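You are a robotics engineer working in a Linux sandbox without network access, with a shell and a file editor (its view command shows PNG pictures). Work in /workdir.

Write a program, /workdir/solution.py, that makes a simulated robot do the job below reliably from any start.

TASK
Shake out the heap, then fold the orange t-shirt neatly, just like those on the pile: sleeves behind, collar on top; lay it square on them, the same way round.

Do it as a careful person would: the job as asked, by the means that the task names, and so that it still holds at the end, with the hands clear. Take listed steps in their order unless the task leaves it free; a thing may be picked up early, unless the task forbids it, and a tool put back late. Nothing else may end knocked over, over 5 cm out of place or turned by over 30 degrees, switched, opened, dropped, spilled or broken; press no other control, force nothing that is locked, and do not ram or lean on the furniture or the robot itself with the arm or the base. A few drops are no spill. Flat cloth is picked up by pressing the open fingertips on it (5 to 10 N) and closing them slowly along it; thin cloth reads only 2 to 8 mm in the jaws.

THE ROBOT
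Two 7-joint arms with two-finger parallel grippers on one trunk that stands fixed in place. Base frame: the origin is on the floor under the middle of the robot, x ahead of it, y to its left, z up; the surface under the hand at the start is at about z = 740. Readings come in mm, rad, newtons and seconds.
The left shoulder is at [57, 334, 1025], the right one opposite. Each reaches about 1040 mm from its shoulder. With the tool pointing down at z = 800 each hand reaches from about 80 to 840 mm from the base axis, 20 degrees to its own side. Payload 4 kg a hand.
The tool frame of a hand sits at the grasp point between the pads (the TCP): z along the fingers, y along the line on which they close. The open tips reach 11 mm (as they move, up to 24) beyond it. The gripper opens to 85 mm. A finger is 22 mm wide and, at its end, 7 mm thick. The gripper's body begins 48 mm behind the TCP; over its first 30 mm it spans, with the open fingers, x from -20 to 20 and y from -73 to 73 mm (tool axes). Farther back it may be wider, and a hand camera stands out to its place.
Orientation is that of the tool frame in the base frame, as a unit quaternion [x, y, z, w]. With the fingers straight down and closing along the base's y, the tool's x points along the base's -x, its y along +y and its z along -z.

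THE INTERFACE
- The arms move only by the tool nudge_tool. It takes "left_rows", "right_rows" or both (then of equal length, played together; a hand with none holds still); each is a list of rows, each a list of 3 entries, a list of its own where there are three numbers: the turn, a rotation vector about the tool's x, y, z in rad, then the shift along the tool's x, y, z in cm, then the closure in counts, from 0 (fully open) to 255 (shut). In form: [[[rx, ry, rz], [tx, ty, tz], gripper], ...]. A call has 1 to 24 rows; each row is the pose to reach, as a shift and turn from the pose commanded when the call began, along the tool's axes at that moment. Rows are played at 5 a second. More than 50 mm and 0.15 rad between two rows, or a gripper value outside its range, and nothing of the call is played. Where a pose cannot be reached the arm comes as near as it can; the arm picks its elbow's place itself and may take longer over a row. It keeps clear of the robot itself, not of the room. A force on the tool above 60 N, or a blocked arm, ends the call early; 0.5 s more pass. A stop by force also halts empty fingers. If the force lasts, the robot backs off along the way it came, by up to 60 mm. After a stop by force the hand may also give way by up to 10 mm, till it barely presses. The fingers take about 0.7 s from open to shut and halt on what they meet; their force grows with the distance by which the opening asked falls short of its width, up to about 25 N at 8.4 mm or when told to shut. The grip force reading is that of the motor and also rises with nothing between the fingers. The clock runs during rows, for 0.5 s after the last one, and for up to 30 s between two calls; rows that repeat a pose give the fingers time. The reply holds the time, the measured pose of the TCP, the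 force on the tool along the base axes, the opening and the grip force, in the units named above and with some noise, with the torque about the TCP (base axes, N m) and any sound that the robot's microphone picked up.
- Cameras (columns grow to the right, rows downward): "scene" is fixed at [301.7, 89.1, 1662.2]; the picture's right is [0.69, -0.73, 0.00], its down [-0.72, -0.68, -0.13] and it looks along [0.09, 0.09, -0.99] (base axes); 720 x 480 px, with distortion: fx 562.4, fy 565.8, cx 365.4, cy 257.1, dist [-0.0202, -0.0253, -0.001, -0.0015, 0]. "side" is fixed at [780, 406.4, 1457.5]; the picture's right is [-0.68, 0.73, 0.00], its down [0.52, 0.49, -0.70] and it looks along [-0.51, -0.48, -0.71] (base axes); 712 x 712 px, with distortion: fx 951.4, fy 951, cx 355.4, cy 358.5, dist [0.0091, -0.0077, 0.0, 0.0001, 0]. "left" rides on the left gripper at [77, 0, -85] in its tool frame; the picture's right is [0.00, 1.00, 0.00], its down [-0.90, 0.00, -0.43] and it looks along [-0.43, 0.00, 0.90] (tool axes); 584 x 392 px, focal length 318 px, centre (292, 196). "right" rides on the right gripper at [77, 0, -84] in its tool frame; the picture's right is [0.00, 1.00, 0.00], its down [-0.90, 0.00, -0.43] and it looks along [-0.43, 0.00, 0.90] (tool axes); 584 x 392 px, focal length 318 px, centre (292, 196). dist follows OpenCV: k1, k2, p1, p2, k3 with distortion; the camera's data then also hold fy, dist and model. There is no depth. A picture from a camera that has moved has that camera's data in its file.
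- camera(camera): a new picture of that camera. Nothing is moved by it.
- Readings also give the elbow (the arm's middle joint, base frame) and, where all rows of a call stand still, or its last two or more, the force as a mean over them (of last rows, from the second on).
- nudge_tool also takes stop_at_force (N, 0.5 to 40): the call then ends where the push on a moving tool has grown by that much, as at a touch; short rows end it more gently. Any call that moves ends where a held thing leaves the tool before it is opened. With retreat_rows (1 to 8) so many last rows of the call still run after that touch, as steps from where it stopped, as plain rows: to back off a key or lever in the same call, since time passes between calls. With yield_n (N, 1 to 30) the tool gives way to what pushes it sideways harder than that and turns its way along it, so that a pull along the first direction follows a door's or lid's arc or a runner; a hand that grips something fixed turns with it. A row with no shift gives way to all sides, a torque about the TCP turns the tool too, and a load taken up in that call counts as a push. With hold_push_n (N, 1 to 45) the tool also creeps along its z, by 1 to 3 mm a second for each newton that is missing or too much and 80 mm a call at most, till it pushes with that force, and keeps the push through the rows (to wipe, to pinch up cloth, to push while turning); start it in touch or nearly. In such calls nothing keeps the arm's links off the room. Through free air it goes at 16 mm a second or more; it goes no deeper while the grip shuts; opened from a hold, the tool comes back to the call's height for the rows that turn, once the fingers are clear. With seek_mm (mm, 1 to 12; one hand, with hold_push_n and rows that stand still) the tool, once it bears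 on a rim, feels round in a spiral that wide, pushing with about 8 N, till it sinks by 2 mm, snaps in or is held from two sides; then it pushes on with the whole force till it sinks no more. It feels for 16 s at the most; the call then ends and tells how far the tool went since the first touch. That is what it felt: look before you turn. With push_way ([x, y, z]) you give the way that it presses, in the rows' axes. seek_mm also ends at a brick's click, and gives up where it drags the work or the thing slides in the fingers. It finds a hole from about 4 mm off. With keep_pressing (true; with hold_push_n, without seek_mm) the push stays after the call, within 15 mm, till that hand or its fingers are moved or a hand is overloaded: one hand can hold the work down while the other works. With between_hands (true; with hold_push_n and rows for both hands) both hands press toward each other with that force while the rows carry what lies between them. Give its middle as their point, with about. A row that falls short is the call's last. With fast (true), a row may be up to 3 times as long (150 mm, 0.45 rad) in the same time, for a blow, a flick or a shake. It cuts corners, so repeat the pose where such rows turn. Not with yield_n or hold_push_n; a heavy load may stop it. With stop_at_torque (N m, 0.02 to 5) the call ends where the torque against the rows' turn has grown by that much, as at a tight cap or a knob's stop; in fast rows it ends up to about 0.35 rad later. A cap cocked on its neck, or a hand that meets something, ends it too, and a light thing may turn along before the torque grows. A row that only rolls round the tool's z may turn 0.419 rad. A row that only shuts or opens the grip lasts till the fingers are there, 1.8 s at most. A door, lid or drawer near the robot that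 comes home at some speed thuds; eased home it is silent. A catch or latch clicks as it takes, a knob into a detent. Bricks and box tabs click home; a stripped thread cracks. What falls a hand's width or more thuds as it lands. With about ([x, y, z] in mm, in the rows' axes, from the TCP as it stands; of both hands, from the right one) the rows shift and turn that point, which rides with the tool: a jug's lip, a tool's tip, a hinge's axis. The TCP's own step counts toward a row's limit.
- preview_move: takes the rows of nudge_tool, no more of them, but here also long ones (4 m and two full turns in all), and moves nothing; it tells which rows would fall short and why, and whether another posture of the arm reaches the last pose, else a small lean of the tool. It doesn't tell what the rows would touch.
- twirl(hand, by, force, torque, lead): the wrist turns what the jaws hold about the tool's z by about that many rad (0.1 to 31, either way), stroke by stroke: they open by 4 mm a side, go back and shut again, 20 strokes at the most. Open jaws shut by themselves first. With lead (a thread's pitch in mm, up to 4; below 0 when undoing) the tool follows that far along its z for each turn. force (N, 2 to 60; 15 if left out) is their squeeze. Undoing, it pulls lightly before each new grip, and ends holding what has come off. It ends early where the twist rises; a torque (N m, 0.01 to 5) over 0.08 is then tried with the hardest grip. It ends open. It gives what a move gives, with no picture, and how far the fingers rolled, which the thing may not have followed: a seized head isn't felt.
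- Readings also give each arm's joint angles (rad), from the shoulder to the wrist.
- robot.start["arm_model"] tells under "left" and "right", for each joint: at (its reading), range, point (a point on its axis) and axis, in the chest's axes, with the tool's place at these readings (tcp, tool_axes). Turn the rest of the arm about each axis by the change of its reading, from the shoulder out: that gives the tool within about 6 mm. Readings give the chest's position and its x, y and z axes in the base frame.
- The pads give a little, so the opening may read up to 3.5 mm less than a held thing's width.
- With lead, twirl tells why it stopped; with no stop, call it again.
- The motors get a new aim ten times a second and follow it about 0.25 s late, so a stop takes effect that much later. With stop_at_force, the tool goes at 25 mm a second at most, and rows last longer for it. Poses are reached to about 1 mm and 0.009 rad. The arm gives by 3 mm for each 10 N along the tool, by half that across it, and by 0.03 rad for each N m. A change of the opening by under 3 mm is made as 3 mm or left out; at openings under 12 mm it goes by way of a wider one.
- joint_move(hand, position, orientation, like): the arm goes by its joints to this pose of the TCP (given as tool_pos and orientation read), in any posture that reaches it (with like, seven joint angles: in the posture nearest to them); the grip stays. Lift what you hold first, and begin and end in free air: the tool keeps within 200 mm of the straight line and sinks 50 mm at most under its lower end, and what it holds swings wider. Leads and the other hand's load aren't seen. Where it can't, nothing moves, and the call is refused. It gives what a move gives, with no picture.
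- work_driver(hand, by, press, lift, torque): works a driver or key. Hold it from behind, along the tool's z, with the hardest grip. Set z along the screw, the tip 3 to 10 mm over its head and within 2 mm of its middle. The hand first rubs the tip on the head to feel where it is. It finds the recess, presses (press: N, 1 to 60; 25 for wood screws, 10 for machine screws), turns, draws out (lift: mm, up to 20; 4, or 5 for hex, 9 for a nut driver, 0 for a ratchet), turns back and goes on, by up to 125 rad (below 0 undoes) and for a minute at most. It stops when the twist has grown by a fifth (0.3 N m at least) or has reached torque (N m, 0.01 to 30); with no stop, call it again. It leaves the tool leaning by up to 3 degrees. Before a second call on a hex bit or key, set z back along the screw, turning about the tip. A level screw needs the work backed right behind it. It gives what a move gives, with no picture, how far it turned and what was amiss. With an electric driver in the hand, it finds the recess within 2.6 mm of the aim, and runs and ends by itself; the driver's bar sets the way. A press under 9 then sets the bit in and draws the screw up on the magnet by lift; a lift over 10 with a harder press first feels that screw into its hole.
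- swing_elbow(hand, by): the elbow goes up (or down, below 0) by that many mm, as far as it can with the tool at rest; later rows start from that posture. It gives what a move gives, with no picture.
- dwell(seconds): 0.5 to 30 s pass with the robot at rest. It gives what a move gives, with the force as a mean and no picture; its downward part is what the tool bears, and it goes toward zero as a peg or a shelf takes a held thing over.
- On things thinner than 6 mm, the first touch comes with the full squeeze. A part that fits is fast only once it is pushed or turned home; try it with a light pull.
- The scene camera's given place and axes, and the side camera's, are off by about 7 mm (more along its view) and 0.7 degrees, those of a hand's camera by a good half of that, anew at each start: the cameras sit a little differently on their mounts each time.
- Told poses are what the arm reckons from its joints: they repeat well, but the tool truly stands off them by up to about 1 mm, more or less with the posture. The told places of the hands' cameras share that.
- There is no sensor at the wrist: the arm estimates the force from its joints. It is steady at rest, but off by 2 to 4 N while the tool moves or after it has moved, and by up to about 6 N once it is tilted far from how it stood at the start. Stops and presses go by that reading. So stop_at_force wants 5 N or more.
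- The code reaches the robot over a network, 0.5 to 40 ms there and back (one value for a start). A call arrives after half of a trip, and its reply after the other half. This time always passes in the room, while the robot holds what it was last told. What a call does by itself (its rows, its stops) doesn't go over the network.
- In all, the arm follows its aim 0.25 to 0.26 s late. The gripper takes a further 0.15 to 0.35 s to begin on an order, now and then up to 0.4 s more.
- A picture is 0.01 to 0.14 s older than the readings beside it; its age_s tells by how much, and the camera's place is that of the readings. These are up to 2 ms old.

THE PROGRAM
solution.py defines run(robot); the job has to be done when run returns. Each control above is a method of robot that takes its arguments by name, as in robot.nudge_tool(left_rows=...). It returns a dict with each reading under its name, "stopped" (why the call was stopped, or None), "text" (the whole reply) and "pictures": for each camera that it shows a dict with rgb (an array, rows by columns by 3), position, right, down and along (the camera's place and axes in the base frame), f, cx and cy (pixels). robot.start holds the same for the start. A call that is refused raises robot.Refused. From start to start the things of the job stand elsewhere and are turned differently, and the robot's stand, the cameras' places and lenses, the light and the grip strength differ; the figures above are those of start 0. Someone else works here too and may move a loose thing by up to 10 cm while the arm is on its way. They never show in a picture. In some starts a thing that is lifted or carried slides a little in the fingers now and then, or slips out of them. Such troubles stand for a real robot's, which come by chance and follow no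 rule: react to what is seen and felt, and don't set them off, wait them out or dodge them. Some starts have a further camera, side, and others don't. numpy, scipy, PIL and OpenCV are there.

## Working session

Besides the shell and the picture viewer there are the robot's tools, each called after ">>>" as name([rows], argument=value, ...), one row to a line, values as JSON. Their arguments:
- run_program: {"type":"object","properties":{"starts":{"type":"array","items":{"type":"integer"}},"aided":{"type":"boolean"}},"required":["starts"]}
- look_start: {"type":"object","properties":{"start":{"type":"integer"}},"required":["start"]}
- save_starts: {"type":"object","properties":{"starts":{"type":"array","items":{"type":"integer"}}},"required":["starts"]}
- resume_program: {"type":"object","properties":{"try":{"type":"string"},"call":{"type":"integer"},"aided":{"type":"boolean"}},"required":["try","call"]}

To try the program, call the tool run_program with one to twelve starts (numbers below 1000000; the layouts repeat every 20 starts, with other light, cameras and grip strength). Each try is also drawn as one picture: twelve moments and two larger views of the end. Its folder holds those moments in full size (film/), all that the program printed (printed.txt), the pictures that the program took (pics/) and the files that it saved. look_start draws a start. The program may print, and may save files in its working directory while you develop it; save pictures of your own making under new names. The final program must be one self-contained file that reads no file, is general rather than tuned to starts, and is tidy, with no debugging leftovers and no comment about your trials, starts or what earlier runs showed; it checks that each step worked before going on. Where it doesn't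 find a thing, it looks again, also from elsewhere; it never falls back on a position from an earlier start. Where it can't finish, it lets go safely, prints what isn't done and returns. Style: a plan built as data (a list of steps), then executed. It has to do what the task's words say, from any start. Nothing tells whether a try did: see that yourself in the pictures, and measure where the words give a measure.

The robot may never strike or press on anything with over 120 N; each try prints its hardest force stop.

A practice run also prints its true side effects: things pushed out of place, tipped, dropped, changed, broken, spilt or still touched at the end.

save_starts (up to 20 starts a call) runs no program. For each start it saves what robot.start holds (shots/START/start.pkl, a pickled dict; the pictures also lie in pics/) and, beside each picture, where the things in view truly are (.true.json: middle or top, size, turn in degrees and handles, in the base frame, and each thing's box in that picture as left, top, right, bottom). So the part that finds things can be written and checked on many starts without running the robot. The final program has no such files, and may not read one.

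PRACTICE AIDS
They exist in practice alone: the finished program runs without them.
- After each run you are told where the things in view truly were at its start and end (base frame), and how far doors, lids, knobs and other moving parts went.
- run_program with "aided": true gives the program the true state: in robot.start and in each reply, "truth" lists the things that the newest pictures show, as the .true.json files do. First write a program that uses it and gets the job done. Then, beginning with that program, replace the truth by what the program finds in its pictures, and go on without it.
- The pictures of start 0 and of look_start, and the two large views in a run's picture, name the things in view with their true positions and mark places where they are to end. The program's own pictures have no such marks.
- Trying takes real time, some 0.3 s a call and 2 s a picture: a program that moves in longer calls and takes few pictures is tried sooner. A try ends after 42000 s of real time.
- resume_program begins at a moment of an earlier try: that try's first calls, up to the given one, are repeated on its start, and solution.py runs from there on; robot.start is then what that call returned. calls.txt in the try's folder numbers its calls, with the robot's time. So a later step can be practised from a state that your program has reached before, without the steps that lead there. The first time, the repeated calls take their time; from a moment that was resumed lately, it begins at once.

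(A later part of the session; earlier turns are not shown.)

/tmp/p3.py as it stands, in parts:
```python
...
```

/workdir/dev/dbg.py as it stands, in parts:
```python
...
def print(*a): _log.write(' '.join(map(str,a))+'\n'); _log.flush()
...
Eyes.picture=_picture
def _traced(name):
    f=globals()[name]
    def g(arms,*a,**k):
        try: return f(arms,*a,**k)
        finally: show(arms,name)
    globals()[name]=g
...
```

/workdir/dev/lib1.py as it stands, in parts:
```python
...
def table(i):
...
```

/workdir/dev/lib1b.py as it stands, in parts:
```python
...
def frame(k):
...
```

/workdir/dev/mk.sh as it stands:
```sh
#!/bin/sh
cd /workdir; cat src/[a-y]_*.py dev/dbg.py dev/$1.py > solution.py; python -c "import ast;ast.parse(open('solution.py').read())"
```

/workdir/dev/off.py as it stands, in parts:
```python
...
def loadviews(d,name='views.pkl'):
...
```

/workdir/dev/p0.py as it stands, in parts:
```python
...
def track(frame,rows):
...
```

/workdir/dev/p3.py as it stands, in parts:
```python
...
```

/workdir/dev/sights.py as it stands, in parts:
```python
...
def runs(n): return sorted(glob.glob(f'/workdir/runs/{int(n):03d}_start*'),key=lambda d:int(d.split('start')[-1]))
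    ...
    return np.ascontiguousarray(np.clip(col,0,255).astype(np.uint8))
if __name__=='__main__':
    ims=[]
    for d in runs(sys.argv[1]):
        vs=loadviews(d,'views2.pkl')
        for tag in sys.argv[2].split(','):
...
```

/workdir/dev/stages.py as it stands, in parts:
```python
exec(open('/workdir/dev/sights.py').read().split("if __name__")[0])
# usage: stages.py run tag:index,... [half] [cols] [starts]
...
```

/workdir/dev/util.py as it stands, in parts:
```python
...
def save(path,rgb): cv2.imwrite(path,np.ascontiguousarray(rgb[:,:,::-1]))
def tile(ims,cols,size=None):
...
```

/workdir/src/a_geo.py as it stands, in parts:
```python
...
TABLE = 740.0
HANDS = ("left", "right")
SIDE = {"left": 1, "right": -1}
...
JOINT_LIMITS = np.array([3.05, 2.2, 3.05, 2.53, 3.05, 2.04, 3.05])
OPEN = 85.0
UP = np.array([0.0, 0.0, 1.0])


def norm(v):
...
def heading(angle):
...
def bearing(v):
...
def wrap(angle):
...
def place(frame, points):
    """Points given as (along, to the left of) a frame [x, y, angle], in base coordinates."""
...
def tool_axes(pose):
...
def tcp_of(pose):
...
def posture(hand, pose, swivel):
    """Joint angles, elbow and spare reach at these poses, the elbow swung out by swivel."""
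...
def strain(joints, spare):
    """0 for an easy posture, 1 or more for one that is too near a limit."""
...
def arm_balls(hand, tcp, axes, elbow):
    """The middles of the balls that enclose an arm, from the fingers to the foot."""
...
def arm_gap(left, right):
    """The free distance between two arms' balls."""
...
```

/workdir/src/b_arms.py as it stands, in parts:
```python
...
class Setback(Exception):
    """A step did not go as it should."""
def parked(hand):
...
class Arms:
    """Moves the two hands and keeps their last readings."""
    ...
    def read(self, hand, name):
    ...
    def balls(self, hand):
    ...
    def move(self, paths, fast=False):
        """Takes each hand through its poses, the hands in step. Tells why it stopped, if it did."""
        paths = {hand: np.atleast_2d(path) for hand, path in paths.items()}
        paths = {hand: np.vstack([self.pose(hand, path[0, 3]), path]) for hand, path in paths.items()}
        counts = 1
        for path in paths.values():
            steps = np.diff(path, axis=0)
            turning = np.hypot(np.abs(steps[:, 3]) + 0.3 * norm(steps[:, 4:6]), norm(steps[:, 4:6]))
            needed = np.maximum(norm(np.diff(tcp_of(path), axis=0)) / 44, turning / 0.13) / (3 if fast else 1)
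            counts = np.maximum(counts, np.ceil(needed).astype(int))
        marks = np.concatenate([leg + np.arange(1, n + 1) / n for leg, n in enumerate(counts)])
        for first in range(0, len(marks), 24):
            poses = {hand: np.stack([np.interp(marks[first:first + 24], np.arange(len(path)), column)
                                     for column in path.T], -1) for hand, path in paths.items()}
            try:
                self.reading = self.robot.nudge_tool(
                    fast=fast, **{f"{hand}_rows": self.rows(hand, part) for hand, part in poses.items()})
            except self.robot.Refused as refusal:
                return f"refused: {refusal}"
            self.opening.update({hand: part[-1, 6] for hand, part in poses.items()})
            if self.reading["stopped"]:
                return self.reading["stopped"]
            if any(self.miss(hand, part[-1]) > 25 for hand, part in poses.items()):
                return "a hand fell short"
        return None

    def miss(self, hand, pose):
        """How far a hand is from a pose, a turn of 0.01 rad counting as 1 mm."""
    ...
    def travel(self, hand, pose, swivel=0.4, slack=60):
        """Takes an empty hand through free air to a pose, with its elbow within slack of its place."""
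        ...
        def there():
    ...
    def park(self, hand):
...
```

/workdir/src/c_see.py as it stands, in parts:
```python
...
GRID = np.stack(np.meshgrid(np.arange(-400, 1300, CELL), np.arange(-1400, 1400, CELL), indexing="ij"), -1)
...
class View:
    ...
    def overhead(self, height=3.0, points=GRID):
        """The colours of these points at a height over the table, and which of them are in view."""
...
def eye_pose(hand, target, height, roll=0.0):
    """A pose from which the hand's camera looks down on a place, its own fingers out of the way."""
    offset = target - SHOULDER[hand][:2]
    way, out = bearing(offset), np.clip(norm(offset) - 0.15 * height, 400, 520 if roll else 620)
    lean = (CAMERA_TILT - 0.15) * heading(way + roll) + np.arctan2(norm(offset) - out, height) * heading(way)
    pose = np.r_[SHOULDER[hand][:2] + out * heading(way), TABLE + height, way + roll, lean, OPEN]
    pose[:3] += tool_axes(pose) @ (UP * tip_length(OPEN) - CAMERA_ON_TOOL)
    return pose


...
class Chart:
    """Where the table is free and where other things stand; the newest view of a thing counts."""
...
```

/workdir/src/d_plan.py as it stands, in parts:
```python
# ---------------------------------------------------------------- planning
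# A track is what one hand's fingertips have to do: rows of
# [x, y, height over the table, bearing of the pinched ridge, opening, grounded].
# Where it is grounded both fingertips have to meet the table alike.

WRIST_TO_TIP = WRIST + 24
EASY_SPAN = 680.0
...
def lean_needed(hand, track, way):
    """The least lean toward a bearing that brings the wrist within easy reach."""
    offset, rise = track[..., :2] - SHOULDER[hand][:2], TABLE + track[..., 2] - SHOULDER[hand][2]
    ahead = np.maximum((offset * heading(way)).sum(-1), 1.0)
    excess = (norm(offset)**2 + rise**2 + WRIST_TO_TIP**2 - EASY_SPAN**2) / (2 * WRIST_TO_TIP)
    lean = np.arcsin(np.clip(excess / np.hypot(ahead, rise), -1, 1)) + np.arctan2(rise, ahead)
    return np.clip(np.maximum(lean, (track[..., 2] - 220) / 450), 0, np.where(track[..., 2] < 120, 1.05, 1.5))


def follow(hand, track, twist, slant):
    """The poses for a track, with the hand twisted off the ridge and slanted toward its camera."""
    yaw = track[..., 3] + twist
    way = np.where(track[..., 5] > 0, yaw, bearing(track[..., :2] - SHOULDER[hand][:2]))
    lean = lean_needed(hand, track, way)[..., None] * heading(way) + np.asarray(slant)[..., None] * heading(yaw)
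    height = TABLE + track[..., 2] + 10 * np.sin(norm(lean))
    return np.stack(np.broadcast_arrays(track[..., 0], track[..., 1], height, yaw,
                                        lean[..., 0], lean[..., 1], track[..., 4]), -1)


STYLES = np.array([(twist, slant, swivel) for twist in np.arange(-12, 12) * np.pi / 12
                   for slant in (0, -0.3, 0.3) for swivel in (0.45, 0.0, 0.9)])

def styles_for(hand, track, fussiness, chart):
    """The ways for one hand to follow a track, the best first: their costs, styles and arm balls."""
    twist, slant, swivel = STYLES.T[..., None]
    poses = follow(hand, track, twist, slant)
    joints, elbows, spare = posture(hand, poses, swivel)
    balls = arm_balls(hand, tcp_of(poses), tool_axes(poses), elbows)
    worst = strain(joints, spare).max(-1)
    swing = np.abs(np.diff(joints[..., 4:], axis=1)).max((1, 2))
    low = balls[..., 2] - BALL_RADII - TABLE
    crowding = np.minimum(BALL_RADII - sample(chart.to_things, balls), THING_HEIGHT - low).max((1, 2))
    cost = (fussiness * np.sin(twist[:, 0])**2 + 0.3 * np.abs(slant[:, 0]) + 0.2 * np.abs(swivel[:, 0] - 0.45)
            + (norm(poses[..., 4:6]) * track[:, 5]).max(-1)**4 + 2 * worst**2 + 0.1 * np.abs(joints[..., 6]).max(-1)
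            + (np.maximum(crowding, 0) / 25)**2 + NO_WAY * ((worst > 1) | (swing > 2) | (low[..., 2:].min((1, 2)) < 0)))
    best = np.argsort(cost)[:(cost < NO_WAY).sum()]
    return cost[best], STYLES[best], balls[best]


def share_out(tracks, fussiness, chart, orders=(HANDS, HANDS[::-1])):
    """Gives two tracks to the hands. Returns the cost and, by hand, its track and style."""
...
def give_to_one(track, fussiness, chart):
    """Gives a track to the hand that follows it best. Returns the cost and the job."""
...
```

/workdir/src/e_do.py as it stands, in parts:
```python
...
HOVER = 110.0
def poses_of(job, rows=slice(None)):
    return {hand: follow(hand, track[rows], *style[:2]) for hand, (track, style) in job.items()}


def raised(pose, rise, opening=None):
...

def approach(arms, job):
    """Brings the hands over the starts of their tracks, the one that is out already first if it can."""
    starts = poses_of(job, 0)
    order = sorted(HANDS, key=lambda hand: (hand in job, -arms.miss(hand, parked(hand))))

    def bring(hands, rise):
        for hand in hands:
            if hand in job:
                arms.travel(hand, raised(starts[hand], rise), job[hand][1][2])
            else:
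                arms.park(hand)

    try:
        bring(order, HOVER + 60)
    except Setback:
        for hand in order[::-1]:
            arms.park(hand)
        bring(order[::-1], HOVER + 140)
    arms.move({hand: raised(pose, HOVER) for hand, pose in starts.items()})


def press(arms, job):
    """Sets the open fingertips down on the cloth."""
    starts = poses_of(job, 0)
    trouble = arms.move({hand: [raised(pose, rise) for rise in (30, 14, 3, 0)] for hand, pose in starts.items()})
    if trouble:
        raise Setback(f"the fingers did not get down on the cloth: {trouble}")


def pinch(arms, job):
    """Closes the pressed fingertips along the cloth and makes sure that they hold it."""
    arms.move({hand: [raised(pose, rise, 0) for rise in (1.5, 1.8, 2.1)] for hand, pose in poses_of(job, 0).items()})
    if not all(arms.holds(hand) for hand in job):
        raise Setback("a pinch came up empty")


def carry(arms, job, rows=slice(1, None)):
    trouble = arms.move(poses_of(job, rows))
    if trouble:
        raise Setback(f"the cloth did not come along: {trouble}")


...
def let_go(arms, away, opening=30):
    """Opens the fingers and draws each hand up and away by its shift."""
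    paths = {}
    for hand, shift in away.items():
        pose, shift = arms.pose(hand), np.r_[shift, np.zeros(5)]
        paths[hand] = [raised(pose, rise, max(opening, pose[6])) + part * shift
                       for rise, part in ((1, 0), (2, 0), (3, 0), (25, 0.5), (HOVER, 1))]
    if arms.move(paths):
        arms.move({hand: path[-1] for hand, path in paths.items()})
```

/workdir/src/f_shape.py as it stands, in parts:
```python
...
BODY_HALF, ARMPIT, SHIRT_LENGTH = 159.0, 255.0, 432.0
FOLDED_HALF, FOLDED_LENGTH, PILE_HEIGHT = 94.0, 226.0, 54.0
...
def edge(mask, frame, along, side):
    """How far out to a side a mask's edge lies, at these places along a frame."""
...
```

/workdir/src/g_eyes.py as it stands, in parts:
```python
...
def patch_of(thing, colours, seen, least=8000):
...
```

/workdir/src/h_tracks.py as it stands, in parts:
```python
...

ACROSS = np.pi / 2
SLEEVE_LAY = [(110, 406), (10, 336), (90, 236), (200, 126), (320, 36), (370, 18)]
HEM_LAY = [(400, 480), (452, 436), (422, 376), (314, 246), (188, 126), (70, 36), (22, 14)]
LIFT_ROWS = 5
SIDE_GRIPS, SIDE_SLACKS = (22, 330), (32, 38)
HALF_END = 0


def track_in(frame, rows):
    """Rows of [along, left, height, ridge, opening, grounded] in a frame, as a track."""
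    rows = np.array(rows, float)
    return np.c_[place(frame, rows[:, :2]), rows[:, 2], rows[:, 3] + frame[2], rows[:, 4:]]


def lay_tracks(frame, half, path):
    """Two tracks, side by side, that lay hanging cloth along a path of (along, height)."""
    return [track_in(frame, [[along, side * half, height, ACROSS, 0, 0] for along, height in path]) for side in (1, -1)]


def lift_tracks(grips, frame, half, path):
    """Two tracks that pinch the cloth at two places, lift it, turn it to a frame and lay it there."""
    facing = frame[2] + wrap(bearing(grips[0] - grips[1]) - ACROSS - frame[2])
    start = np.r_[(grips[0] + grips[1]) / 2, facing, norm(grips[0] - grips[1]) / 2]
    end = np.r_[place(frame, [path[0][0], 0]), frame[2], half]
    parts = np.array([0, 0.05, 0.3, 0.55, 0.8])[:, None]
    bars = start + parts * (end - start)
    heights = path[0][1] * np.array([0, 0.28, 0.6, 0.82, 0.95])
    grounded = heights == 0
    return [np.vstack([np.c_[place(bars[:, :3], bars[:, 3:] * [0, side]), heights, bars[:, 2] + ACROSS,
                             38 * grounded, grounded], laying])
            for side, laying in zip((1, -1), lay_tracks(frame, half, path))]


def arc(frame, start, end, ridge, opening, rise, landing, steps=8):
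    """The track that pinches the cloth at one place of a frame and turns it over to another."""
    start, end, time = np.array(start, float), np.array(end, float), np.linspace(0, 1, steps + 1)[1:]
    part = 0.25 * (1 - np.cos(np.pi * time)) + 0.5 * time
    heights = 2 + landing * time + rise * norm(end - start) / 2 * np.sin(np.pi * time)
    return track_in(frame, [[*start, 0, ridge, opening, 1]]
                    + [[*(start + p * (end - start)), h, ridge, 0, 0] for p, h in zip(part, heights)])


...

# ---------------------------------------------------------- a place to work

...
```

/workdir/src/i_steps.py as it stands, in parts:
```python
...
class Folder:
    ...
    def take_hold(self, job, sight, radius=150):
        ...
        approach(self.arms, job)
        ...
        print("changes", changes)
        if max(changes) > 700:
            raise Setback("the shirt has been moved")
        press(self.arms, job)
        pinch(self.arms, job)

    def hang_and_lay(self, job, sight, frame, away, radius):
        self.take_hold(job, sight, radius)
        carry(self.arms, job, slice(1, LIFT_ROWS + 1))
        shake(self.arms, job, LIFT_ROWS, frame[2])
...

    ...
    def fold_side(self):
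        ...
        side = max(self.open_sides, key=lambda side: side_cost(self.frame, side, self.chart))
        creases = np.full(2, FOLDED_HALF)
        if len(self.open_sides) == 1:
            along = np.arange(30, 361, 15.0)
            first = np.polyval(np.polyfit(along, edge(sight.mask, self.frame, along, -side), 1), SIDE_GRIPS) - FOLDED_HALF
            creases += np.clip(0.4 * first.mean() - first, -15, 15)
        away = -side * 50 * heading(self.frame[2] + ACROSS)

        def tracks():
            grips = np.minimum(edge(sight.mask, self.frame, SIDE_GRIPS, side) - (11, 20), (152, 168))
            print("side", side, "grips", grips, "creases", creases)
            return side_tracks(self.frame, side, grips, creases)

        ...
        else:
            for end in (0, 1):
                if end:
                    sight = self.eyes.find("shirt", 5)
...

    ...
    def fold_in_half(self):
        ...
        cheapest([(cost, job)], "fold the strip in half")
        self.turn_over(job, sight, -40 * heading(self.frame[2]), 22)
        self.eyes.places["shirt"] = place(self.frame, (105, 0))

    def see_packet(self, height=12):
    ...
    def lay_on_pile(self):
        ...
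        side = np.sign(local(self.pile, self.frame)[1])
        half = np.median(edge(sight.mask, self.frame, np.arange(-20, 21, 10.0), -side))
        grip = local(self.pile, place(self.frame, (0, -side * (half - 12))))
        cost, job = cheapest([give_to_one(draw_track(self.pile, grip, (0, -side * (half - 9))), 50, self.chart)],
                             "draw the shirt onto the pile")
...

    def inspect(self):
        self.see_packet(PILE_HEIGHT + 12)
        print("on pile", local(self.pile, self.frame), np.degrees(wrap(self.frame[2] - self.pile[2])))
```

View /workdir/view/a.png

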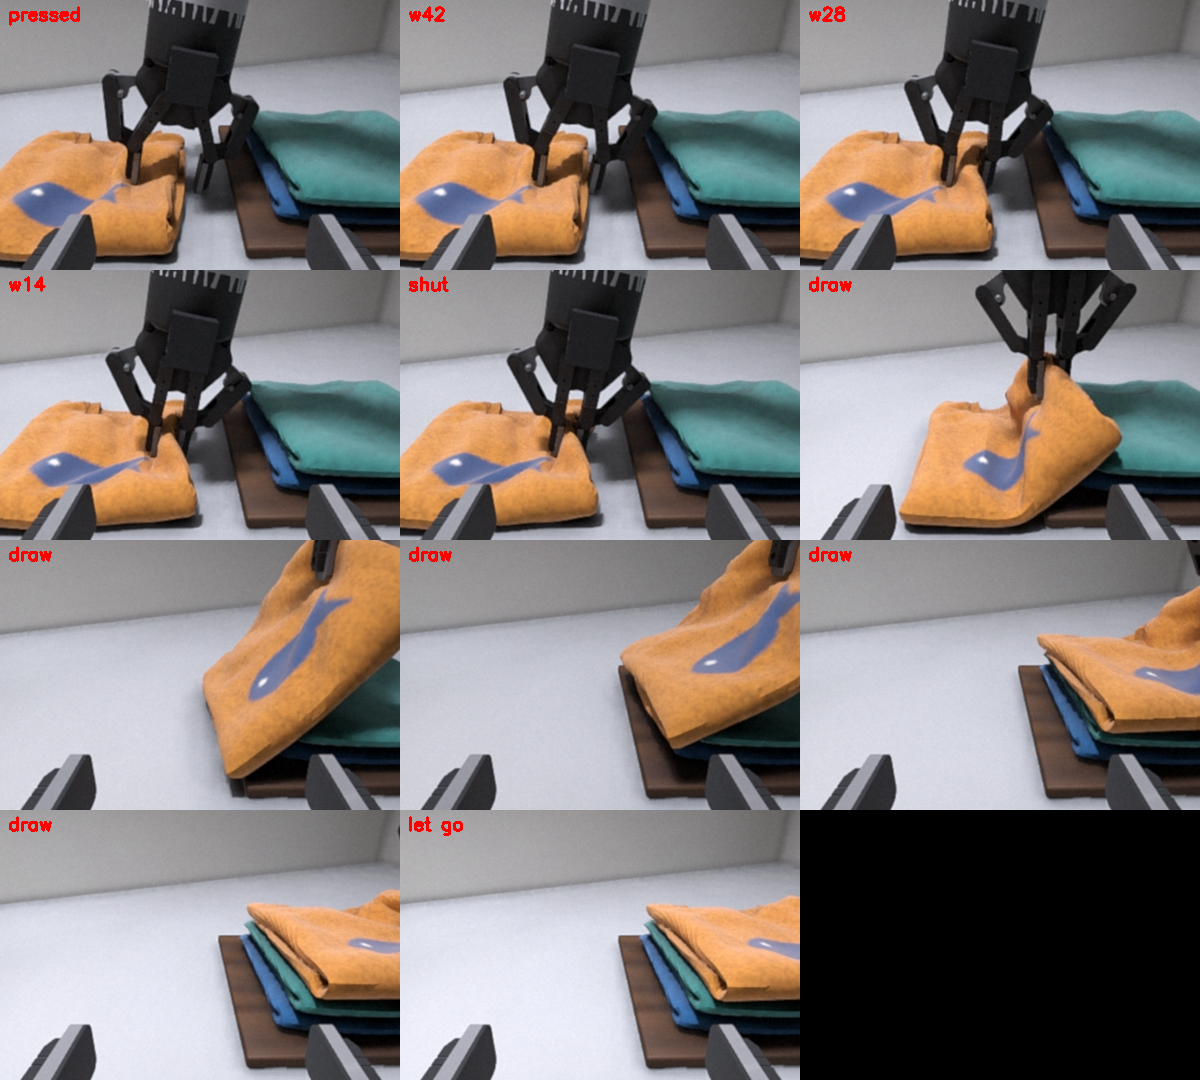

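```bash
cd /workdir && python - <<'EOF'
import cv2
im=cv2.imread('runs/028_start48/film.png'); cv2.imwrite('view/b.png',im[600:])
EOF
```

```text
(no output)
```

View /workdir/view/b.png

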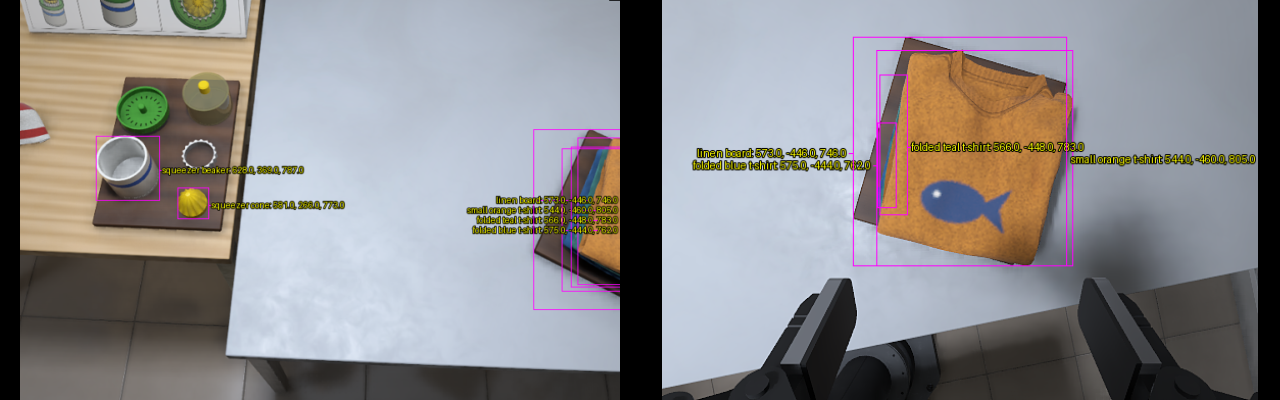

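```bash
cd /workdir && cat > dev/strips.py <<'EOF'
exec(open('/workdir/dev/sights.py').read().split("if __name__")[0])
ims=[]; tag=sys.argv[2]; idx=int(sys.argv[3])
for n in sys.argv[1].split(','):
  for d in runs(n):
    vs=loadviews(d,'views2.pkl')
    w=[v for v in vs if v.tag==tag and v.camera in HANDS and v.truth and v.tip[2]-TABLE>220]
    try: v=w[idx]
    except IndexError: continue
    col,seen=v.overhead(5); m=patch_of('shirt',col,seen); P=GRID[m]; (c,(a,b),ang)=cv2.minAreaRect(P.astype(np.float32))
    ang=np.radians(ang+(90 if b>a else 0)); 
    if (np.array(v.truth['neck'][:2])-c)@heading(ang)<0: ang+=np.pi
    pts=place([*c,ang],np.stack(np.meshgrid(np.arange(230,-230,-1.0),np.arange(125,-125,-1.0),indexing='ij'),-1))
    col,_=v.overhead(5,pts); g=col*(170/np.percentile(col[100:350,70:180,0],50))
    im=np.ascontiguousarray(np.clip(g,0,255).astype(np.uint8)); cv2.putText(im,d.split('/')[-1].replace('_start',' '),(70,300),0,0.55,(0,0,255),2); ims.append(im)
save('/workdir/view/a.png',tile(ims,int(sys.argv[4]) if len(sys.argv)>4 else 5))
EOF
python dev/strips.py 27 fold_in_half 0 4; grep -n camera runs/027_start48/calls.txt | tr '\n' ';' | sed 's/ s camera//g'; grep -E '^\[|==' runs/027_start48/log.txt | cut -c1-60 | sed -n '14,34p'
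```

```text
3:3 10.4;5:5 20.3;7:7 22.3;9:9 24.1;11:11 26.0;14:14 30.6;16:16 32.8;18:18 35.3;20:20 42.6;22:22 44.8;25:25 48.9;31:31 74.3;32:32 74.4;41:41 98.1;45:45 108.1;46:46 108.3;55:55 134.3;60:60 143.3;61:61 143.5;68:68 156.1;73:73 164.4;74:74 164.6;81:81 176.5;86:86 199.0;87:87 199.2;94:94 213.9;96:96 216.7;103:103 230.6;105:105 232.6;107:107 234.5;111:111 239.6;117:117 250.3;118:118 251.0;[ 72] carry t 115.6 l p[ 418  141 1222] F[2.4, -0.8, -0.4] w
[ 51] shake t 119.3 l p[ 415  139 1225] F[1.4, -1.7, -1.0] w
[ 81] carry t 124.2 l p[ 401 -238  753] F[0.7, -1.5, -0.7] w
[ 26] let_go t 127.3 l p[ 401 -264  863] F[-0.3, -2.1, 0.9] 
== fold_side
[ 23] approach t 143.3 l p[723  58 852] F[-0.1, -0.2, -0.2] 
[ 22] press t 145.2 l p[724  56 745] F[1.7, -1.4, 3.4] w34.0
[ 29] pinch t 146.8 l p[724  56 744] F[-0.2, -2.8, 6.0] w6.0
[ 44] carry t 149.1 l p[614  60 750] F[-0.4, -3.3, 3.6] w6.0
[ 46] let_go t 152.4 l p[563  63 857] F[0.4, -1.0, -0.4] w30
== fold_side
[ 18] approach t 164.3 l p[396  61 850] F[0.4, -1.5, 0.7] w3
[ 14] press t 166.3 l p[397  60 743] F[1.0, -2.1, 8.4] w34.0
[ 37] pinch t 168.1 l p[397  59 743] F[0.7, -0.4, 9.1] w3.1 
[ 44] carry t 170.3 l p[503  61 748] F[-0.3, -1.8, 2.7] w3.1
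[ 47] let_go t 172.8 l p[553  60 857] F[0.1, -0.4, -0.9] w30
== fold_in_half
[ 37] approach t 199.0 l p[481 126 853] F[-0.2, -1.5, -0.8] 
[ 17] press t 200.9 l p[481 127 746] F[1.1, -3.4, 7.1] w38.4
[ 37] pinch t 202.6 l p[482 126 747] F[0.6, -0.6, 9.7] w4.0 
[ 97] carry t 207.1 l p[ 482 -274  761] F[0.5, -1.2, 1.9] w3
```

View /workdir/view/a.png

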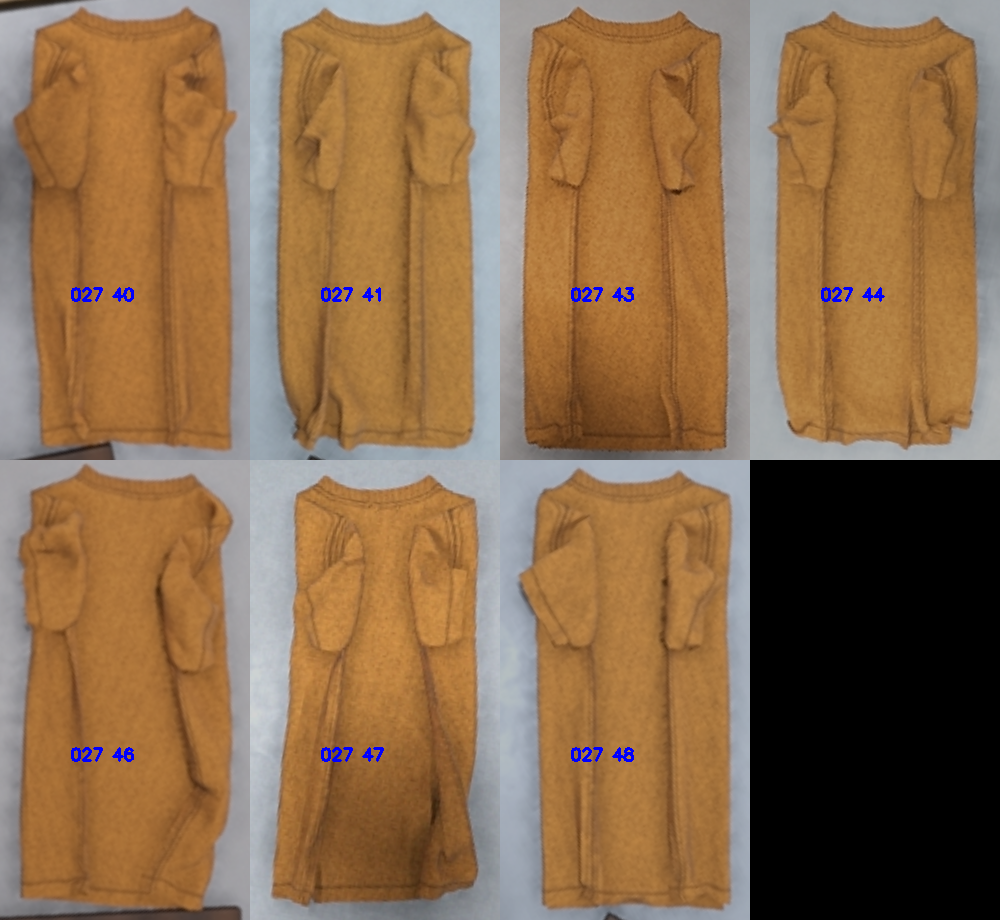

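```bash
cd /workdir && tail -12 runs/027_start40/calls.txt; tail -6 runs/027_start40/log.txt | cut -c1-220; echo; tail -8 runs/027_start42/calls.txt;  tail -9 runs/027_start42/log.txt | cut -c1-220; python - <<'EOF'
import cv2,glob
ims=[cv2.resize(cv2.imread(sorted(glob.glob(f'runs/027_start{s}/film/*.png'))[i]),(480,320)) for s,i in ((40,10),(40,11),(42,10),(42,11))]
import numpy as np
cv2.imwrite('view/a.png',np.vstack([np.hstack(ims[:2]),np.hstack(ims[2:])]))
EOF
```

```text
78 179.4 s nudge_tool
79 179.4 s camera
80 182.6 s nudge_tool
81 185.1 s joint_move
82 190.9 s nudge_tool
83 202.3 s joint_move
84 203.6 s nudge_tool
85 207.4 s nudge_tool
86 214.7 s joint_move
87 216.1 s nudge_tool
88 219.1 s nudge_tool
89 219.1 s camera
flat [ 588.17 -194.6     1.46] 2.7177947 L [ 75.  78.  82.  89.  92.  97. 101.  95.] R [111. 108. 108. 105. 102.  95. 104.  93.]
half 1.0 -15.0 2.1582786378404877 [array([-3.14,  0.  ,  0.9 ]), array([ 0.26, -0.3 ,  0.45])]
[ 60] approach t 219.1 l p[ 537  304 1016] F[-0.4, 0.1, -1.5] w49.9 r p[585 186 963] F[1.2, 1.0, 1.6] w37.6
SETBACK the left arm found no way: it found no way there; nothing moved
[  0]  t 219.1 l p[ 537  304 1016] F[-0.4, 0.1, -1.5] w49.9 r p[585 186 963] F[1.2, 1.0, 1.6] w37.6
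   truth [[641, -200, 756], [544, -169, 763], [526, 137, 751], [709, 120, 756]] neck [639.0, 225.0, 742.0] open 0.56 top 777.0

42 102.2 s nudge_tool
43 103.1 s nudge_tool
44 103.1 s camera
45 103.3 s camera
46 105.4 s nudge_tool
47 107.5 s nudge_tool
48 111.2 s nudge_tool
49 111.2 s camera
spread 10.516122508611218 [440.    80.     0.14] [array([556.06, 189.8 ]), array([625.87, -87.05])] [array([-3.14,  0.  ,  0.45]), array([ 0.79, -0.3 ,  0.45])]
[ 23] approach t 103.1 l p[556 189 850] F[0.7, -0.2, 0.3] w37.5 r p[625 -87 852] F[0.2, 0.1, -0.3] w38.1
changes [np.float64(0.0), np.float64(0.0)]
[ 21] press t 105.4 l p[556 190 742] F[0.2, 1.1, 6.2] w38.1 r p[630 -84 756] F[-2.5, 0.4, 17.1] w29.7
[ 35] pinch t 107.5 l p[556 190 742] F[0.4, 0.4, 6.0] w3.5 r p[631 -82 755] F[2.8, 5.1, 26.6] w4.1
[ 62] carry t 111.2 l p[ 820  278 1223] F[-0.3, -1.0, 0.8] w3.5 r p[ 862   -9 1198] F[-0.4, 0.2, -0.3] w3.2
SETBACK the cloth did not come along: a hand fell short
[  0]  t 111.2 l p[ 820  278 1223] F[-0.3, -1.0, 0.8] w3.5 r p[ 862   -9 1198] F[-0.4, 0.2, -0.3] w3.2
   truth [[859, -5, 1195], [818, 293, 1219], [820, 330, 908], [873, -39, 898]] neck [872.0, 169.0, 825.0] open 0.2 top 1235.0
```

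View /workdir/view/a.png

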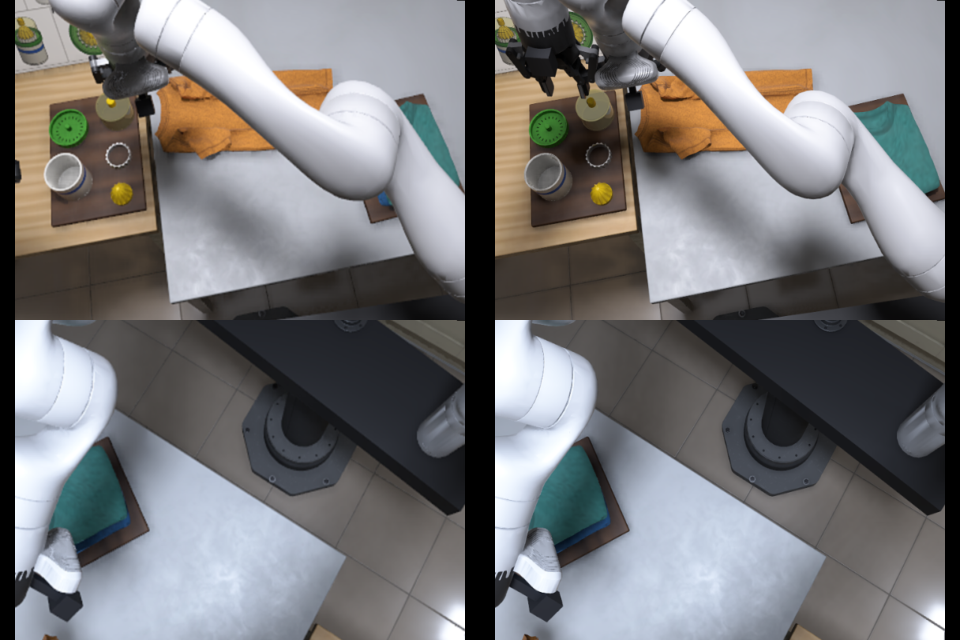

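```bash
cd /workdir && cp -r src src_027 && python - <<'EOF'
import re
def sub(f,a,b,n=1):
    s=open(f).read(); assert s.count(a)>=1,(f,a); open(f,'w').write(s.replace(a,b) if n==0 else s.replace(a,b,n))
f='src/a_geo.py'
sub(f,"OPEN = 85.0\n","OPEN = 85.0\nACROSS = np.pi / 2\n")
f='src/b_arms.py'
sub(f,'''            if any(self.miss(hand, part[-1]) > 25 for hand, part in poses.items()):
                return "a hand fell short"
        return None''','''            if any(self.miss(hand, part[-1]) > 90 for hand, part in poses.items()):
                return "a hand fell short"
        return None''')
f='src/d_plan.py'
sub(f,'''# A track is what one hand's fingertips have to do: rows of
# [x, y, height over the table, bearing of the pinched ridge, opening, grounded].
# Where it is grounded both fingertips have to meet the table alike.''','''# A track is what one hand's fingertips have to do: rows of
# [x, y, height over the table, bearing of the pinched ridge, opening, grounded, tilt].
# The tilt leans the fingers across the ridge, toward its left. Where a row is grounded,
# any further lean has to leave both fingertips on the table. A track that pinches
# begins with two rows: the open fingers set down, and the same fingers shut.''')
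sub(f,"(track[..., 2] - 220) / 450), 0, np.where","(track[..., 2] - 220) / 450), -1, np.where")
sub(f,'''    lean = lean_needed(hand, track, way)[..., None] * heading(way) + np.asarray(slant)[..., None] * heading(yaw)
    height = TABLE + track[..., 2] + 10 * np.sin(norm(lean))
''','''    tilt = track[..., 6:] * heading(track[..., 3] + ACROSS)
    more = np.maximum(lean_needed(hand, track, way) - (tilt * heading(way)).sum(-1), 0)
    lean = tilt + more[..., None] * heading(way) + np.asarray(slant)[..., None] * heading(yaw)
    height = TABLE + track[..., 2] + 10 * np.sin(norm(lean)) + track[..., 4] / 2 * np.abs(track[..., 6] * np.cos(twist))
''')
f='src/e_do.py'
s=open(f).read()
a=s.index('def approach'); b=s.index('def carry')
s=s[:a]+'''def approach(arms, job):
    """Brings the hands over the starts of their tracks; two hands come in together from their own sides."""
    def stage(order, apart):
        for hand in order:
            if hand in job:
                track, (twist, slant, swivel) = job[hand]
                row = track[0] + np.r_[0, apart * SIDE[hand] * (len(job) - 1), np.zeros(5)]
                arms.travel(hand, raised(follow(hand, row, twist, slant), HOVER + 70), swivel)
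            else:
                arms.park(hand)

    order = sorted(HANDS, key=lambda hand: (hand in job, -arms.miss(hand, parked(hand))))
    try:
        stage(order, 90)
    except Setback:
        for hand in order[::-1]:
            arms.park(hand)
        stage(order[::-1], 170)
    arms.move({hand: raised(pose, HOVER) for hand, pose in poses_of(job, 0).items()})


def press(arms, job):
    """Sets the open fingertips down on the cloth."""
    starts = poses_of(job, 0)
    trouble = arms.move({hand: [raised(pose, rise) for rise in (30, 14, 3, 0)] for hand, pose in starts.items()})
    if trouble or any(arms.miss(hand, pose) > 30 for hand, pose in starts.items()):
        raise Setback(f"the fingers did not get down on the cloth: {trouble or 'a hand fell short'}")


def pinch(arms, job, least=0.8):
    """Closes the pressed fingertips slowly along the cloth and makes sure that they hold enough of it."""
    paths = {}
    for hand, (opened, shut) in poses_of(job, slice(2)).items():
        parts = np.r_[np.linspace(0, 1 - 13 / opened[6], 4)[1:], 1].repeat(3)
        paths[hand] = opened + parts[:, None] * (shut - opened)
    arms.move(paths)
    if any(arms.read(hand, "width") > 13 for hand in job):
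        arms.move({hand: [raised(path[-1], 3)] * 3 for hand, path in paths.items()})
    if any(arms.read(hand, "width") < least for hand in job):
        raise Setback("a pinch did not take enough of the cloth")


'''+s[b:]
s=s.replace("rows=slice(1, None)","rows=slice(2, None)")
open(f,'w').write(s)
f='src/h_tracks.py'
s=open(f).read()
a=s.index('ACROSS = np.pi'); b=s.index('# ---------------------------------------------------------- a place')
s=s[:a]+'''SLEEVE_LAY = [(110, 406), (10, 336), (90, 236), (200, 126), (320, 36), (370, 18)]
HEM_LAY = [(400, 480), (452, 436), (422, 376), (314, 246), (188, 126), (70, 36), (22, 14)]
LIFT_ROWS = 6
CREASE = 90.0
SIDE_GRIPS, SIDE_SLACKS = (22, 312), (6, 14)
SHOULDER_GRIP, HALF_END = (384, 66), 0


def track_in(frame, rows):
    """Rows of [along, left, height, ridge, opening, grounded, tilt] in a frame, as a track."""
    rows = np.array(rows, float)
    return np.c_[place(frame, rows[:, :2]), rows[:, 2], rows[:, 3] + frame[2], rows[:, 4:]]


def lay_tracks(frame, half, path):
    """Two tracks, side by side, that lay hanging cloth along a path of (along, height)."""
    return [track_in(frame, [[along, side * half, height, ACROSS, 0, 0, 0] for along, height in path]) for side in (1, -1)]


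def lift_tracks(grips, frame, half, path):
    """Two tracks that pinch the cloth at two places, lift it, turn it to a frame and lay it there."""
    facing = frame[2] + wrap(bearing(grips[0] - grips[1]) - ACROSS - frame[2])
    start = np.r_[(grips[0] + grips[1]) / 2, facing, norm(grips[0] - grips[1]) / 2]
    end = np.r_[place(frame, [path[0][0], 0]), frame[2], half]
    bars = start + np.array([0, 0, 0.05, 0.3, 0.55, 0.8])[:, None] * (end - start)
    heights = path[0][1] * np.array([0, 0.004, 0.28, 0.6, 0.82, 0.95])
    return [np.vstack([np.c_[place(bars[:, :3], bars[:, 3:] * [0, side]), heights, bars[:, 2] + ACROSS,
                             38 * (heights == 0), heights < 5, np.zeros(LIFT_ROWS)], laying])
            for side, laying in zip((1, -1), lay_tracks(frame, half, path))]


def arc(frame, start, end, inward, opening, landing, steps):
    """The track that rolls an edge up against a finger set down at start, and turns it over to end."""
    start, end, time = np.array(start, float), np.array(end, float), np.linspace(0, 1, steps + 1)[1:]
    ridge, part = inward - ACROSS, 0.25 * (1 - np.cos(np.pi * time)) + 0.5 * time
    heights = 2 + landing * time + 0.41 * norm(end - start) * np.sin(np.pi * time)
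    return track_in(frame, [[*(start - opening / 2 * heading(inward)), -1, ridge, opening, 1, 0.07],
                            [*start, 1.5, ridge, 0, 1, 0.07]]
                    + [[*(start + p * (end - start)), h, ridge, 0, 0, -0.45 * p] for p, h in zip(part, heights)])


def side_tracks(frame, side, edges=(BODY_HALF, 200), creases=(CREASE, CREASE), steps=8):
    """The tracks at hem and sleeve that fold a side over, so that it creases this far from the middle."""
    return [arc(frame, (along, side * (out - 28)), (along, side * (2 * crease - out + 28 + slack)),
                -side * ACROSS, 38, 6, steps)
            for along, out, crease, slack in zip(SIDE_GRIPS, edges, creases, SIDE_SLACKS)]


def half_tracks(frame, start=0.0, end=0.0, steps=10):
    """The tracks that bring the shoulders down on the hem, their middle going from start to end across."""
    along, out = SHOULDER_GRIP
    return [arc(frame, (along, start + side * out), (HALF_END, end + side * out), np.pi, 44, 16, steps)
            for side in (1, -1)]


def push_track(frames, height):
    """The track of open fingers that slide what lies under them through these frames."""
    return np.c_[frames[:, :2], np.full(len(frames), height), frames[:, 2], np.tile([80, 1, 0], (len(frames), 1))]


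def draw_track(pile, grip, end):
    """The track that pinches a packet beside the pile and draws it up and across, in the pile's frame."""
    side = np.sign(grip[1])
    lefts = [side * (FOLDED_HALF + 40)] + list(np.linspace(side * (FOLDED_HALF + 20), end[1], 9)[[0, 1, 3, 4, 5, 6, 7, 8]])
    heights = [40, 80, 115, 146, 150, 148, 132, 102, 70]
    alongs = np.interp(range(len(heights)), [0, 3], [grip[0], end[0]])
    return track_in(pile, [[*grip, -2, 0, 56, 1, 0.2 * side], [*grip, 1.5, 0, 0, 1, 0.2 * side]]
                    + [[*row, 0, 0, 0, 0] for row in zip(alongs, lefts, heights)])


'''+s[b:]
open(f,'w').write(s)
f='src/i_steps.py'
sub(f,"carry(self.arms, job, slice(1, LIFT_ROWS + 1))","carry(self.arms, job, slice(2, LIFT_ROWS + 1))")
sub(f,"creases = np.full(2, FOLDED_HALF)","creases = np.full(2, CREASE)")
sub(f,"SIDE_GRIPS) - FOLDED_HALF\n            creases += np.clip(0.4 * first.mean() - first, -15, 15)","SIDE_GRIPS) - CREASE\n            creases += np.clip(0.5 * first.mean() - first, -8, 8)")
sub(f,'''            grips = np.minimum(edge(sight.mask, self.frame, SIDE_GRIPS, side) - (11, 20), (152, 168))
            print("side", side, "grips", grips, "creases", creases)
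            return side_tracks(self.frame, side, grips, creases)''','''            edges = np.clip(edge(sight.mask, self.frame, SIDE_GRIPS, side), (145, 175), (165, 215))
            print("side", side, "edges", edges, "creases", creases)
            return side_tracks(self.frame, side, edges, creases)''')
sub(f,'''            for end in (0, 1):
                if end:''','''            for end in (1, 0):
                if not end:''')
sub(f,'''        press(self.arms, job)
        carry(self.arms, job)
        let_go(self.arms, dict.fromkeys(job, np.zeros(2)))''','''        press(self.arms, job)
        carry(self.arms, job, slice(1, None))
        let_go(self.arms, dict.fromkeys(job, np.zeros(2)))''')
sub(f,"np.arange(-20, 21, 10.0), -side))","np.arange(-35, 6, 10.0), -side))")
sub(f,"place(self.frame, (0, -side * (half - 12)))","place(self.frame, (-15, -side * (half - 16)))")
sub(f,"(0, -side * (half - 9))","(-13, -side * (half - 25))")
sub(f,'''        if max(changes) > 700:''','''        if max(changes) > 2500:''')
sub(f,'''        self.see_packet(PILE_HEIGHT + 12)
''','''        self.see_packet(PILE_HEIGHT + 16)
''')
f='dev/dbg.py'
sub(f,'''def _traced(name):''','''_move=Arms.move
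def _logged(self,paths,fast=False):
    r=_move(self,paths,fast); m={h:round(self.miss(h,np.atleast_2d(p)[-1])) for h,p in paths.items()}
    if r or max(m.values())>14: print('   !move',r,m,'fast' if fast else '',*[self.read(h,'joint angles') for h in paths])
    return r
Arms.move=_logged
def _traced(name):''')
EOF
cat > dev/t2.py <<'EOF'
__name__='x'; exec(open('/workdir/dev/p0.py').read())
import re
for s in (40,41,43,44,46,47,48):
    ch=Chart(); ch.room,ch.to_things,pile,_=pickle.load(open(f'/workdir/runs/027_start{s}/state.pkl','rb'))
    l=[l for l in open(f'/workdir/runs/027_start{s}/log.txt') if l.startswith('flat')][0]
    f=np.array(re.findall(r'-?[\d.]+',l)[:3],float)
    out=[]
    for tr,fu in ((side_tracks(f,1),1),(side_tracks(f,-1),1),(half_tracks(f),4)):
        c,job=share_out(tr,fu,ch); 
        out.append((round(c,1),job and [round(float(p[-1,4:6]@heading(job[h][0][-1,3]+ACROSS)),2) for h,p in poses_of(job).items()]))
    print(s,out,round(give_to_one(draw_track(pile,(-15,185),(-13,-68)),50,ch)[0],1))
EOF
python dev/t2.py | sed 's/np.float64//g'
```

```text
40 [((0.5), [-0.27, -0.37]), ((1.6), [-0.45, -0.45]), ((4.5), [-0.2, -0.45])] 0.5
41 [((0.3), [-0.28, -0.25]), ((1.7), [-0.45, -0.45]), ((5.1), [0.05, -0.46])] 0.5
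43 [((1.1), [-0.57, -0.37]), ((0.6), [-0.45, -0.3]), (100.0, None)] 0.5
44 [((0.4), [-0.45, -0.45]), ((0.5), [-0.53, -0.45]), ((1.3), [-0.45, 0.26])] 0.5
46 [((0.9), [0.89, -0.53]), (100.0, None), ((6.7), [0.06, -0.45])] 1.3
47 [((1.1), [0.21, -0.66]), ((2.7), [-0.58, -0.45]), (100.0, None)] 0.7
48 [((0.4), [-0.45, -0.53]), ((0.6), [-0.53, -0.45]), ((2.6), [-0.04, -0.45])] 0.7
```

```bash
cd /workdir && python - <<'EOF'
def sub(f,a,b):
    s=open(f).read(); assert a in s,(f,a); open(f,'w').write(s.replace(a,b))
f='src/d_plan.py'
sub(f,'''def follow(hand, track, twist, slant):
    """The poses for a track, with the hand twisted off the ridge and slanted toward its camera."""''','''def follow(hand, track, twist, slant, upright):
    """The poses for a track: the hand twisted off the ridge, slanted toward its camera, perhaps not tilted in the air."""''')
sub(f,"    tilt = track[..., 6:] * heading(track[..., 3] + ACROSS)\n","    tilt = (track[..., 6] * np.maximum(1 - upright, track[..., 5]))[..., None] * heading(track[..., 3] + ACROSS)\n")
sub(f,'''STYLES = np.array([(twist, slant, swivel) for twist in np.arange(-12, 12) * np.pi / 12
                   for slant in (0, -0.3, 0.3) for swivel in (0.45, 0.0, 0.9)])''','''STYLES = np.array([(twist, slant, upright, swivel) for twist in np.arange(-12, 12) * np.pi / 12
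                   for slant in (0, -0.3, 0.3) for upright in (0, 1) for swivel in (0.45, 0.0, 0.9)])''')
sub(f,'''    twist, slant, swivel = STYLES.T[..., None]
    poses = follow(hand, track, twist, slant)''','''    styles = STYLES if track[-1, 6] else STYLES[STYLES[:, 2] == 0]
    twist, slant, upright, swivel = styles.T[..., None]
    poses = follow(hand, track, twist, slant, upright)''')
sub(f,"0.2 * np.abs(swivel[:, 0] - 0.45)\n","0.2 * np.abs(swivel[:, 0] - 0.45)\n            + 0.8 * upright[:, 0]\n")
sub(f,"STYLES[best], balls[best]","styles[best], balls[best]")
sub(f,"[:900]","[:2400]")
f='src/e_do.py'
sub(f,"*style[:2]","*style[:3]")
sub(f,"track, (twist, slant, swivel) = job[hand]","track, (*style, swivel) = job[hand]")
sub(f,"follow(hand, row, twist, slant)","follow(hand, row, *style)")
EOF
cat >> dev/t2.py <<'EOF'
    c,job=share_out(half_tracks(f),4,ch)
    if job:
        B={}
        for h,(t,st) in job.items():
            p=follow(h,t,*st[:3]); j,e,sp=posture(h,p,st[3]); B[h]=arm_balls(h,tcp_of(p),tool_axes(p),e)
            k=strain(j,sp).argmax(); print('     ',h,st,'strain',strain(j,sp).max().round(2),k,j[k],sp[k].round())
        print('      gap',arm_gap(B['left'],B['right']).round())
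EOF
python dev/t2.py | sed 's/np.float64//g'
```

```text
40 [((0.5), [-0.27, -0.37]), ((1.6), [-0.45, -0.45]), ((4.3), [0.23, -0.08])] 0.5
      left [-3.14  0.    1.    0.9 ] strain 0.13 8 [ 0.34  1.11 -1.    0.78  0.97  1.25 -0.87] 54.0
      right [ 0.26 -0.3   1.    0.45] strain 0.45 0 [ 0.78  1.26 -0.47  0.67  0.76  1.18  2.1 ] 40.0
      gap [28. 31. 71. 53. 35. 38. 38. 42. 40. 37. 35. 34.]
41 [((0.3), [-0.28, -0.25]), ((1.7), [-0.45, -0.45]), ((3.5), [0.35, -0.08])] 0.5
      left [-3.14  0.    1.    0.45] strain 0.13 7 [ 0.3   0.99 -0.52  0.78  0.5   1.12 -0.79] 54.0
      right [ 0.26 -0.3   1.    0.45] strain 0.48 0 [ 0.78  1.27 -0.47  0.66  0.73  1.12  2.34] 39.0
      gap [43. 44. 90. 83. 71. 60. 43. 40. 36. 34. 33. 32.]
43 [((1.1), [-0.57, -0.37]), ((0.6), [-0.45, -0.3]), ((6.2), [-0.15, 0.0])] 0.5
      left [ 0.52 -0.3   1.    0.  ] strain 0.84 11 [ 0.54  0.55 -0.    2.32 -1.65  0.12 -1.08] 427.0
      right [-0.52  0.    1.    0.45] strain 0.46 0 [ 0.11  1.31 -0.47  0.67 -0.02  0.91  0.96] 40.0
      gap [89. 80. 46. 41. 38. 39. 39. 39. 39. 39. 39. 39.]
44 [((0.4), [-0.45, -0.45]), ((0.5), [-0.53, -0.45]), ((1.3), [-0.45, 0.26])] 0.5
      left [0.  0.  0.  0.9] strain 0.0 0 [ 0.42  1.26 -0.96  0.95  0.98  1.36 -0.99] 79.0
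      right [-3.14 -0.3   0.    0.45] strain 0.29 0 [ 0.33  0.78 -0.67  2.13  1.46  0.66  0.81] 368.0
      gap [78. 79. 79. 75. 62. 49. 67. 91. 86. 81. 71. 72.]
46 [((0.9), [0.89, -0.53]), (100.0, None), ((3.6), [0.44, 0.0])] 1.3
      left [-3.14  0.    1.    0.  ] strain 0.44 11 [ 1.21  1.42  0.    0.67 -0.    0.   -0.43] 40.0
      right [-2.88  0.    1.    0.45] strain 0.35 0 [-0.16  1.24 -0.48  0.71  0.64  1.19 -0.74] 44.0
      gap [ 45.  53.  64.  70.  78.  84.  89.  95.  98.  99. 100. 100.]
47 [((1.1), [0.21, -0.66]), ((2.7), [-0.58, -0.45]), ((3.4), [-0.03, -0.08])] 0.7
      left [-2.88  0.    1.    0.45] strain 0.35 0 [ 0.53  1.37 -0.46  0.71 -0.19  0.47  0.83] 44.0
      right [ 2.88 -0.3   1.    0.45] strain 0.38 11 [-1.38  0.72 -0.71  2.16  0.36  0.62 -1.24] 377.0
      gap [109. 110.  91.  88.  84.  80.  75.  69.  62.  56.  51.  47.]
48 [((0.4), [-0.45, -0.53]), ((0.6), [-0.53, -0.45]), ((2.3), [-0.04, 0.0])] 0.7
      left [ 0.   -0.3   0.    0.45] strain 0.24 0 [-0.01  0.78 -0.66  2.11  1.53  0.5   1.3 ] 362.0
      right [-2.88  0.    1.    0.9 ] strain 0.36 0 [ 0.52  1.33 -0.94  0.7   1.1   1.32 -0.89] 44.0
      gap [50. 59. 69. 68. 54. 43. 42. 53. 63. 53. 50. 49.]
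```

```bash
cd /workdir && python - <<'EOF'
def sub(f,a,b):
    s=open(f).read(); assert a in s,(f,a); open(f,'w').write(s.replace(a,b))
sub('src/e_do.py',"((1, 0), (2, 0), (3, 0), (25, 0.5), (HOVER, 1))","((1, 0), (2, 0), (3, 0), (3, 0), (5, 0.4), (12, 0.8), (40, 1), (HOVER, 1))")
sub('src/i_steps.py',"-40 * heading(self.frame[2]), 22)","-55 * heading(self.frame[2]), 22)")
EOF
dev/mk.sh x7; timeout 500 python dev/p3.py 3 6 14 | sed 's/np.float64//g' | cut -c1-250
```

```text
3 14s 25 8.29 [ 854. -160.] 124 room 31 lay 2.54 half 2.3 [array([-3.14,  0.  ,  0.  ,  0.45]), array([ 0.52, -0.3 ,  0.  ,  0.  ])] sides [(0.8), (2.84)] turn 78
6 3s 16 9.53 [ 454. -626.] 44 room 14 lay 0.28 half 3.38 [array([-3.14,  0.  ,  1.  ,  0.45]), array([-2.88,  0.  ,  1.  ,  0.45])] sides [(0.96), (3.8)] turn 98
14 2s 12 15.13 [ 374. -520.] 12 room 10 lay 0.31 half 6.47 [array([-2.62,  0.  ,  1.  ,  0.45]), array([-2.88,  0.  ,  0.  ,  0.45])] sides [(1.77), (4.45)] turn 148
```

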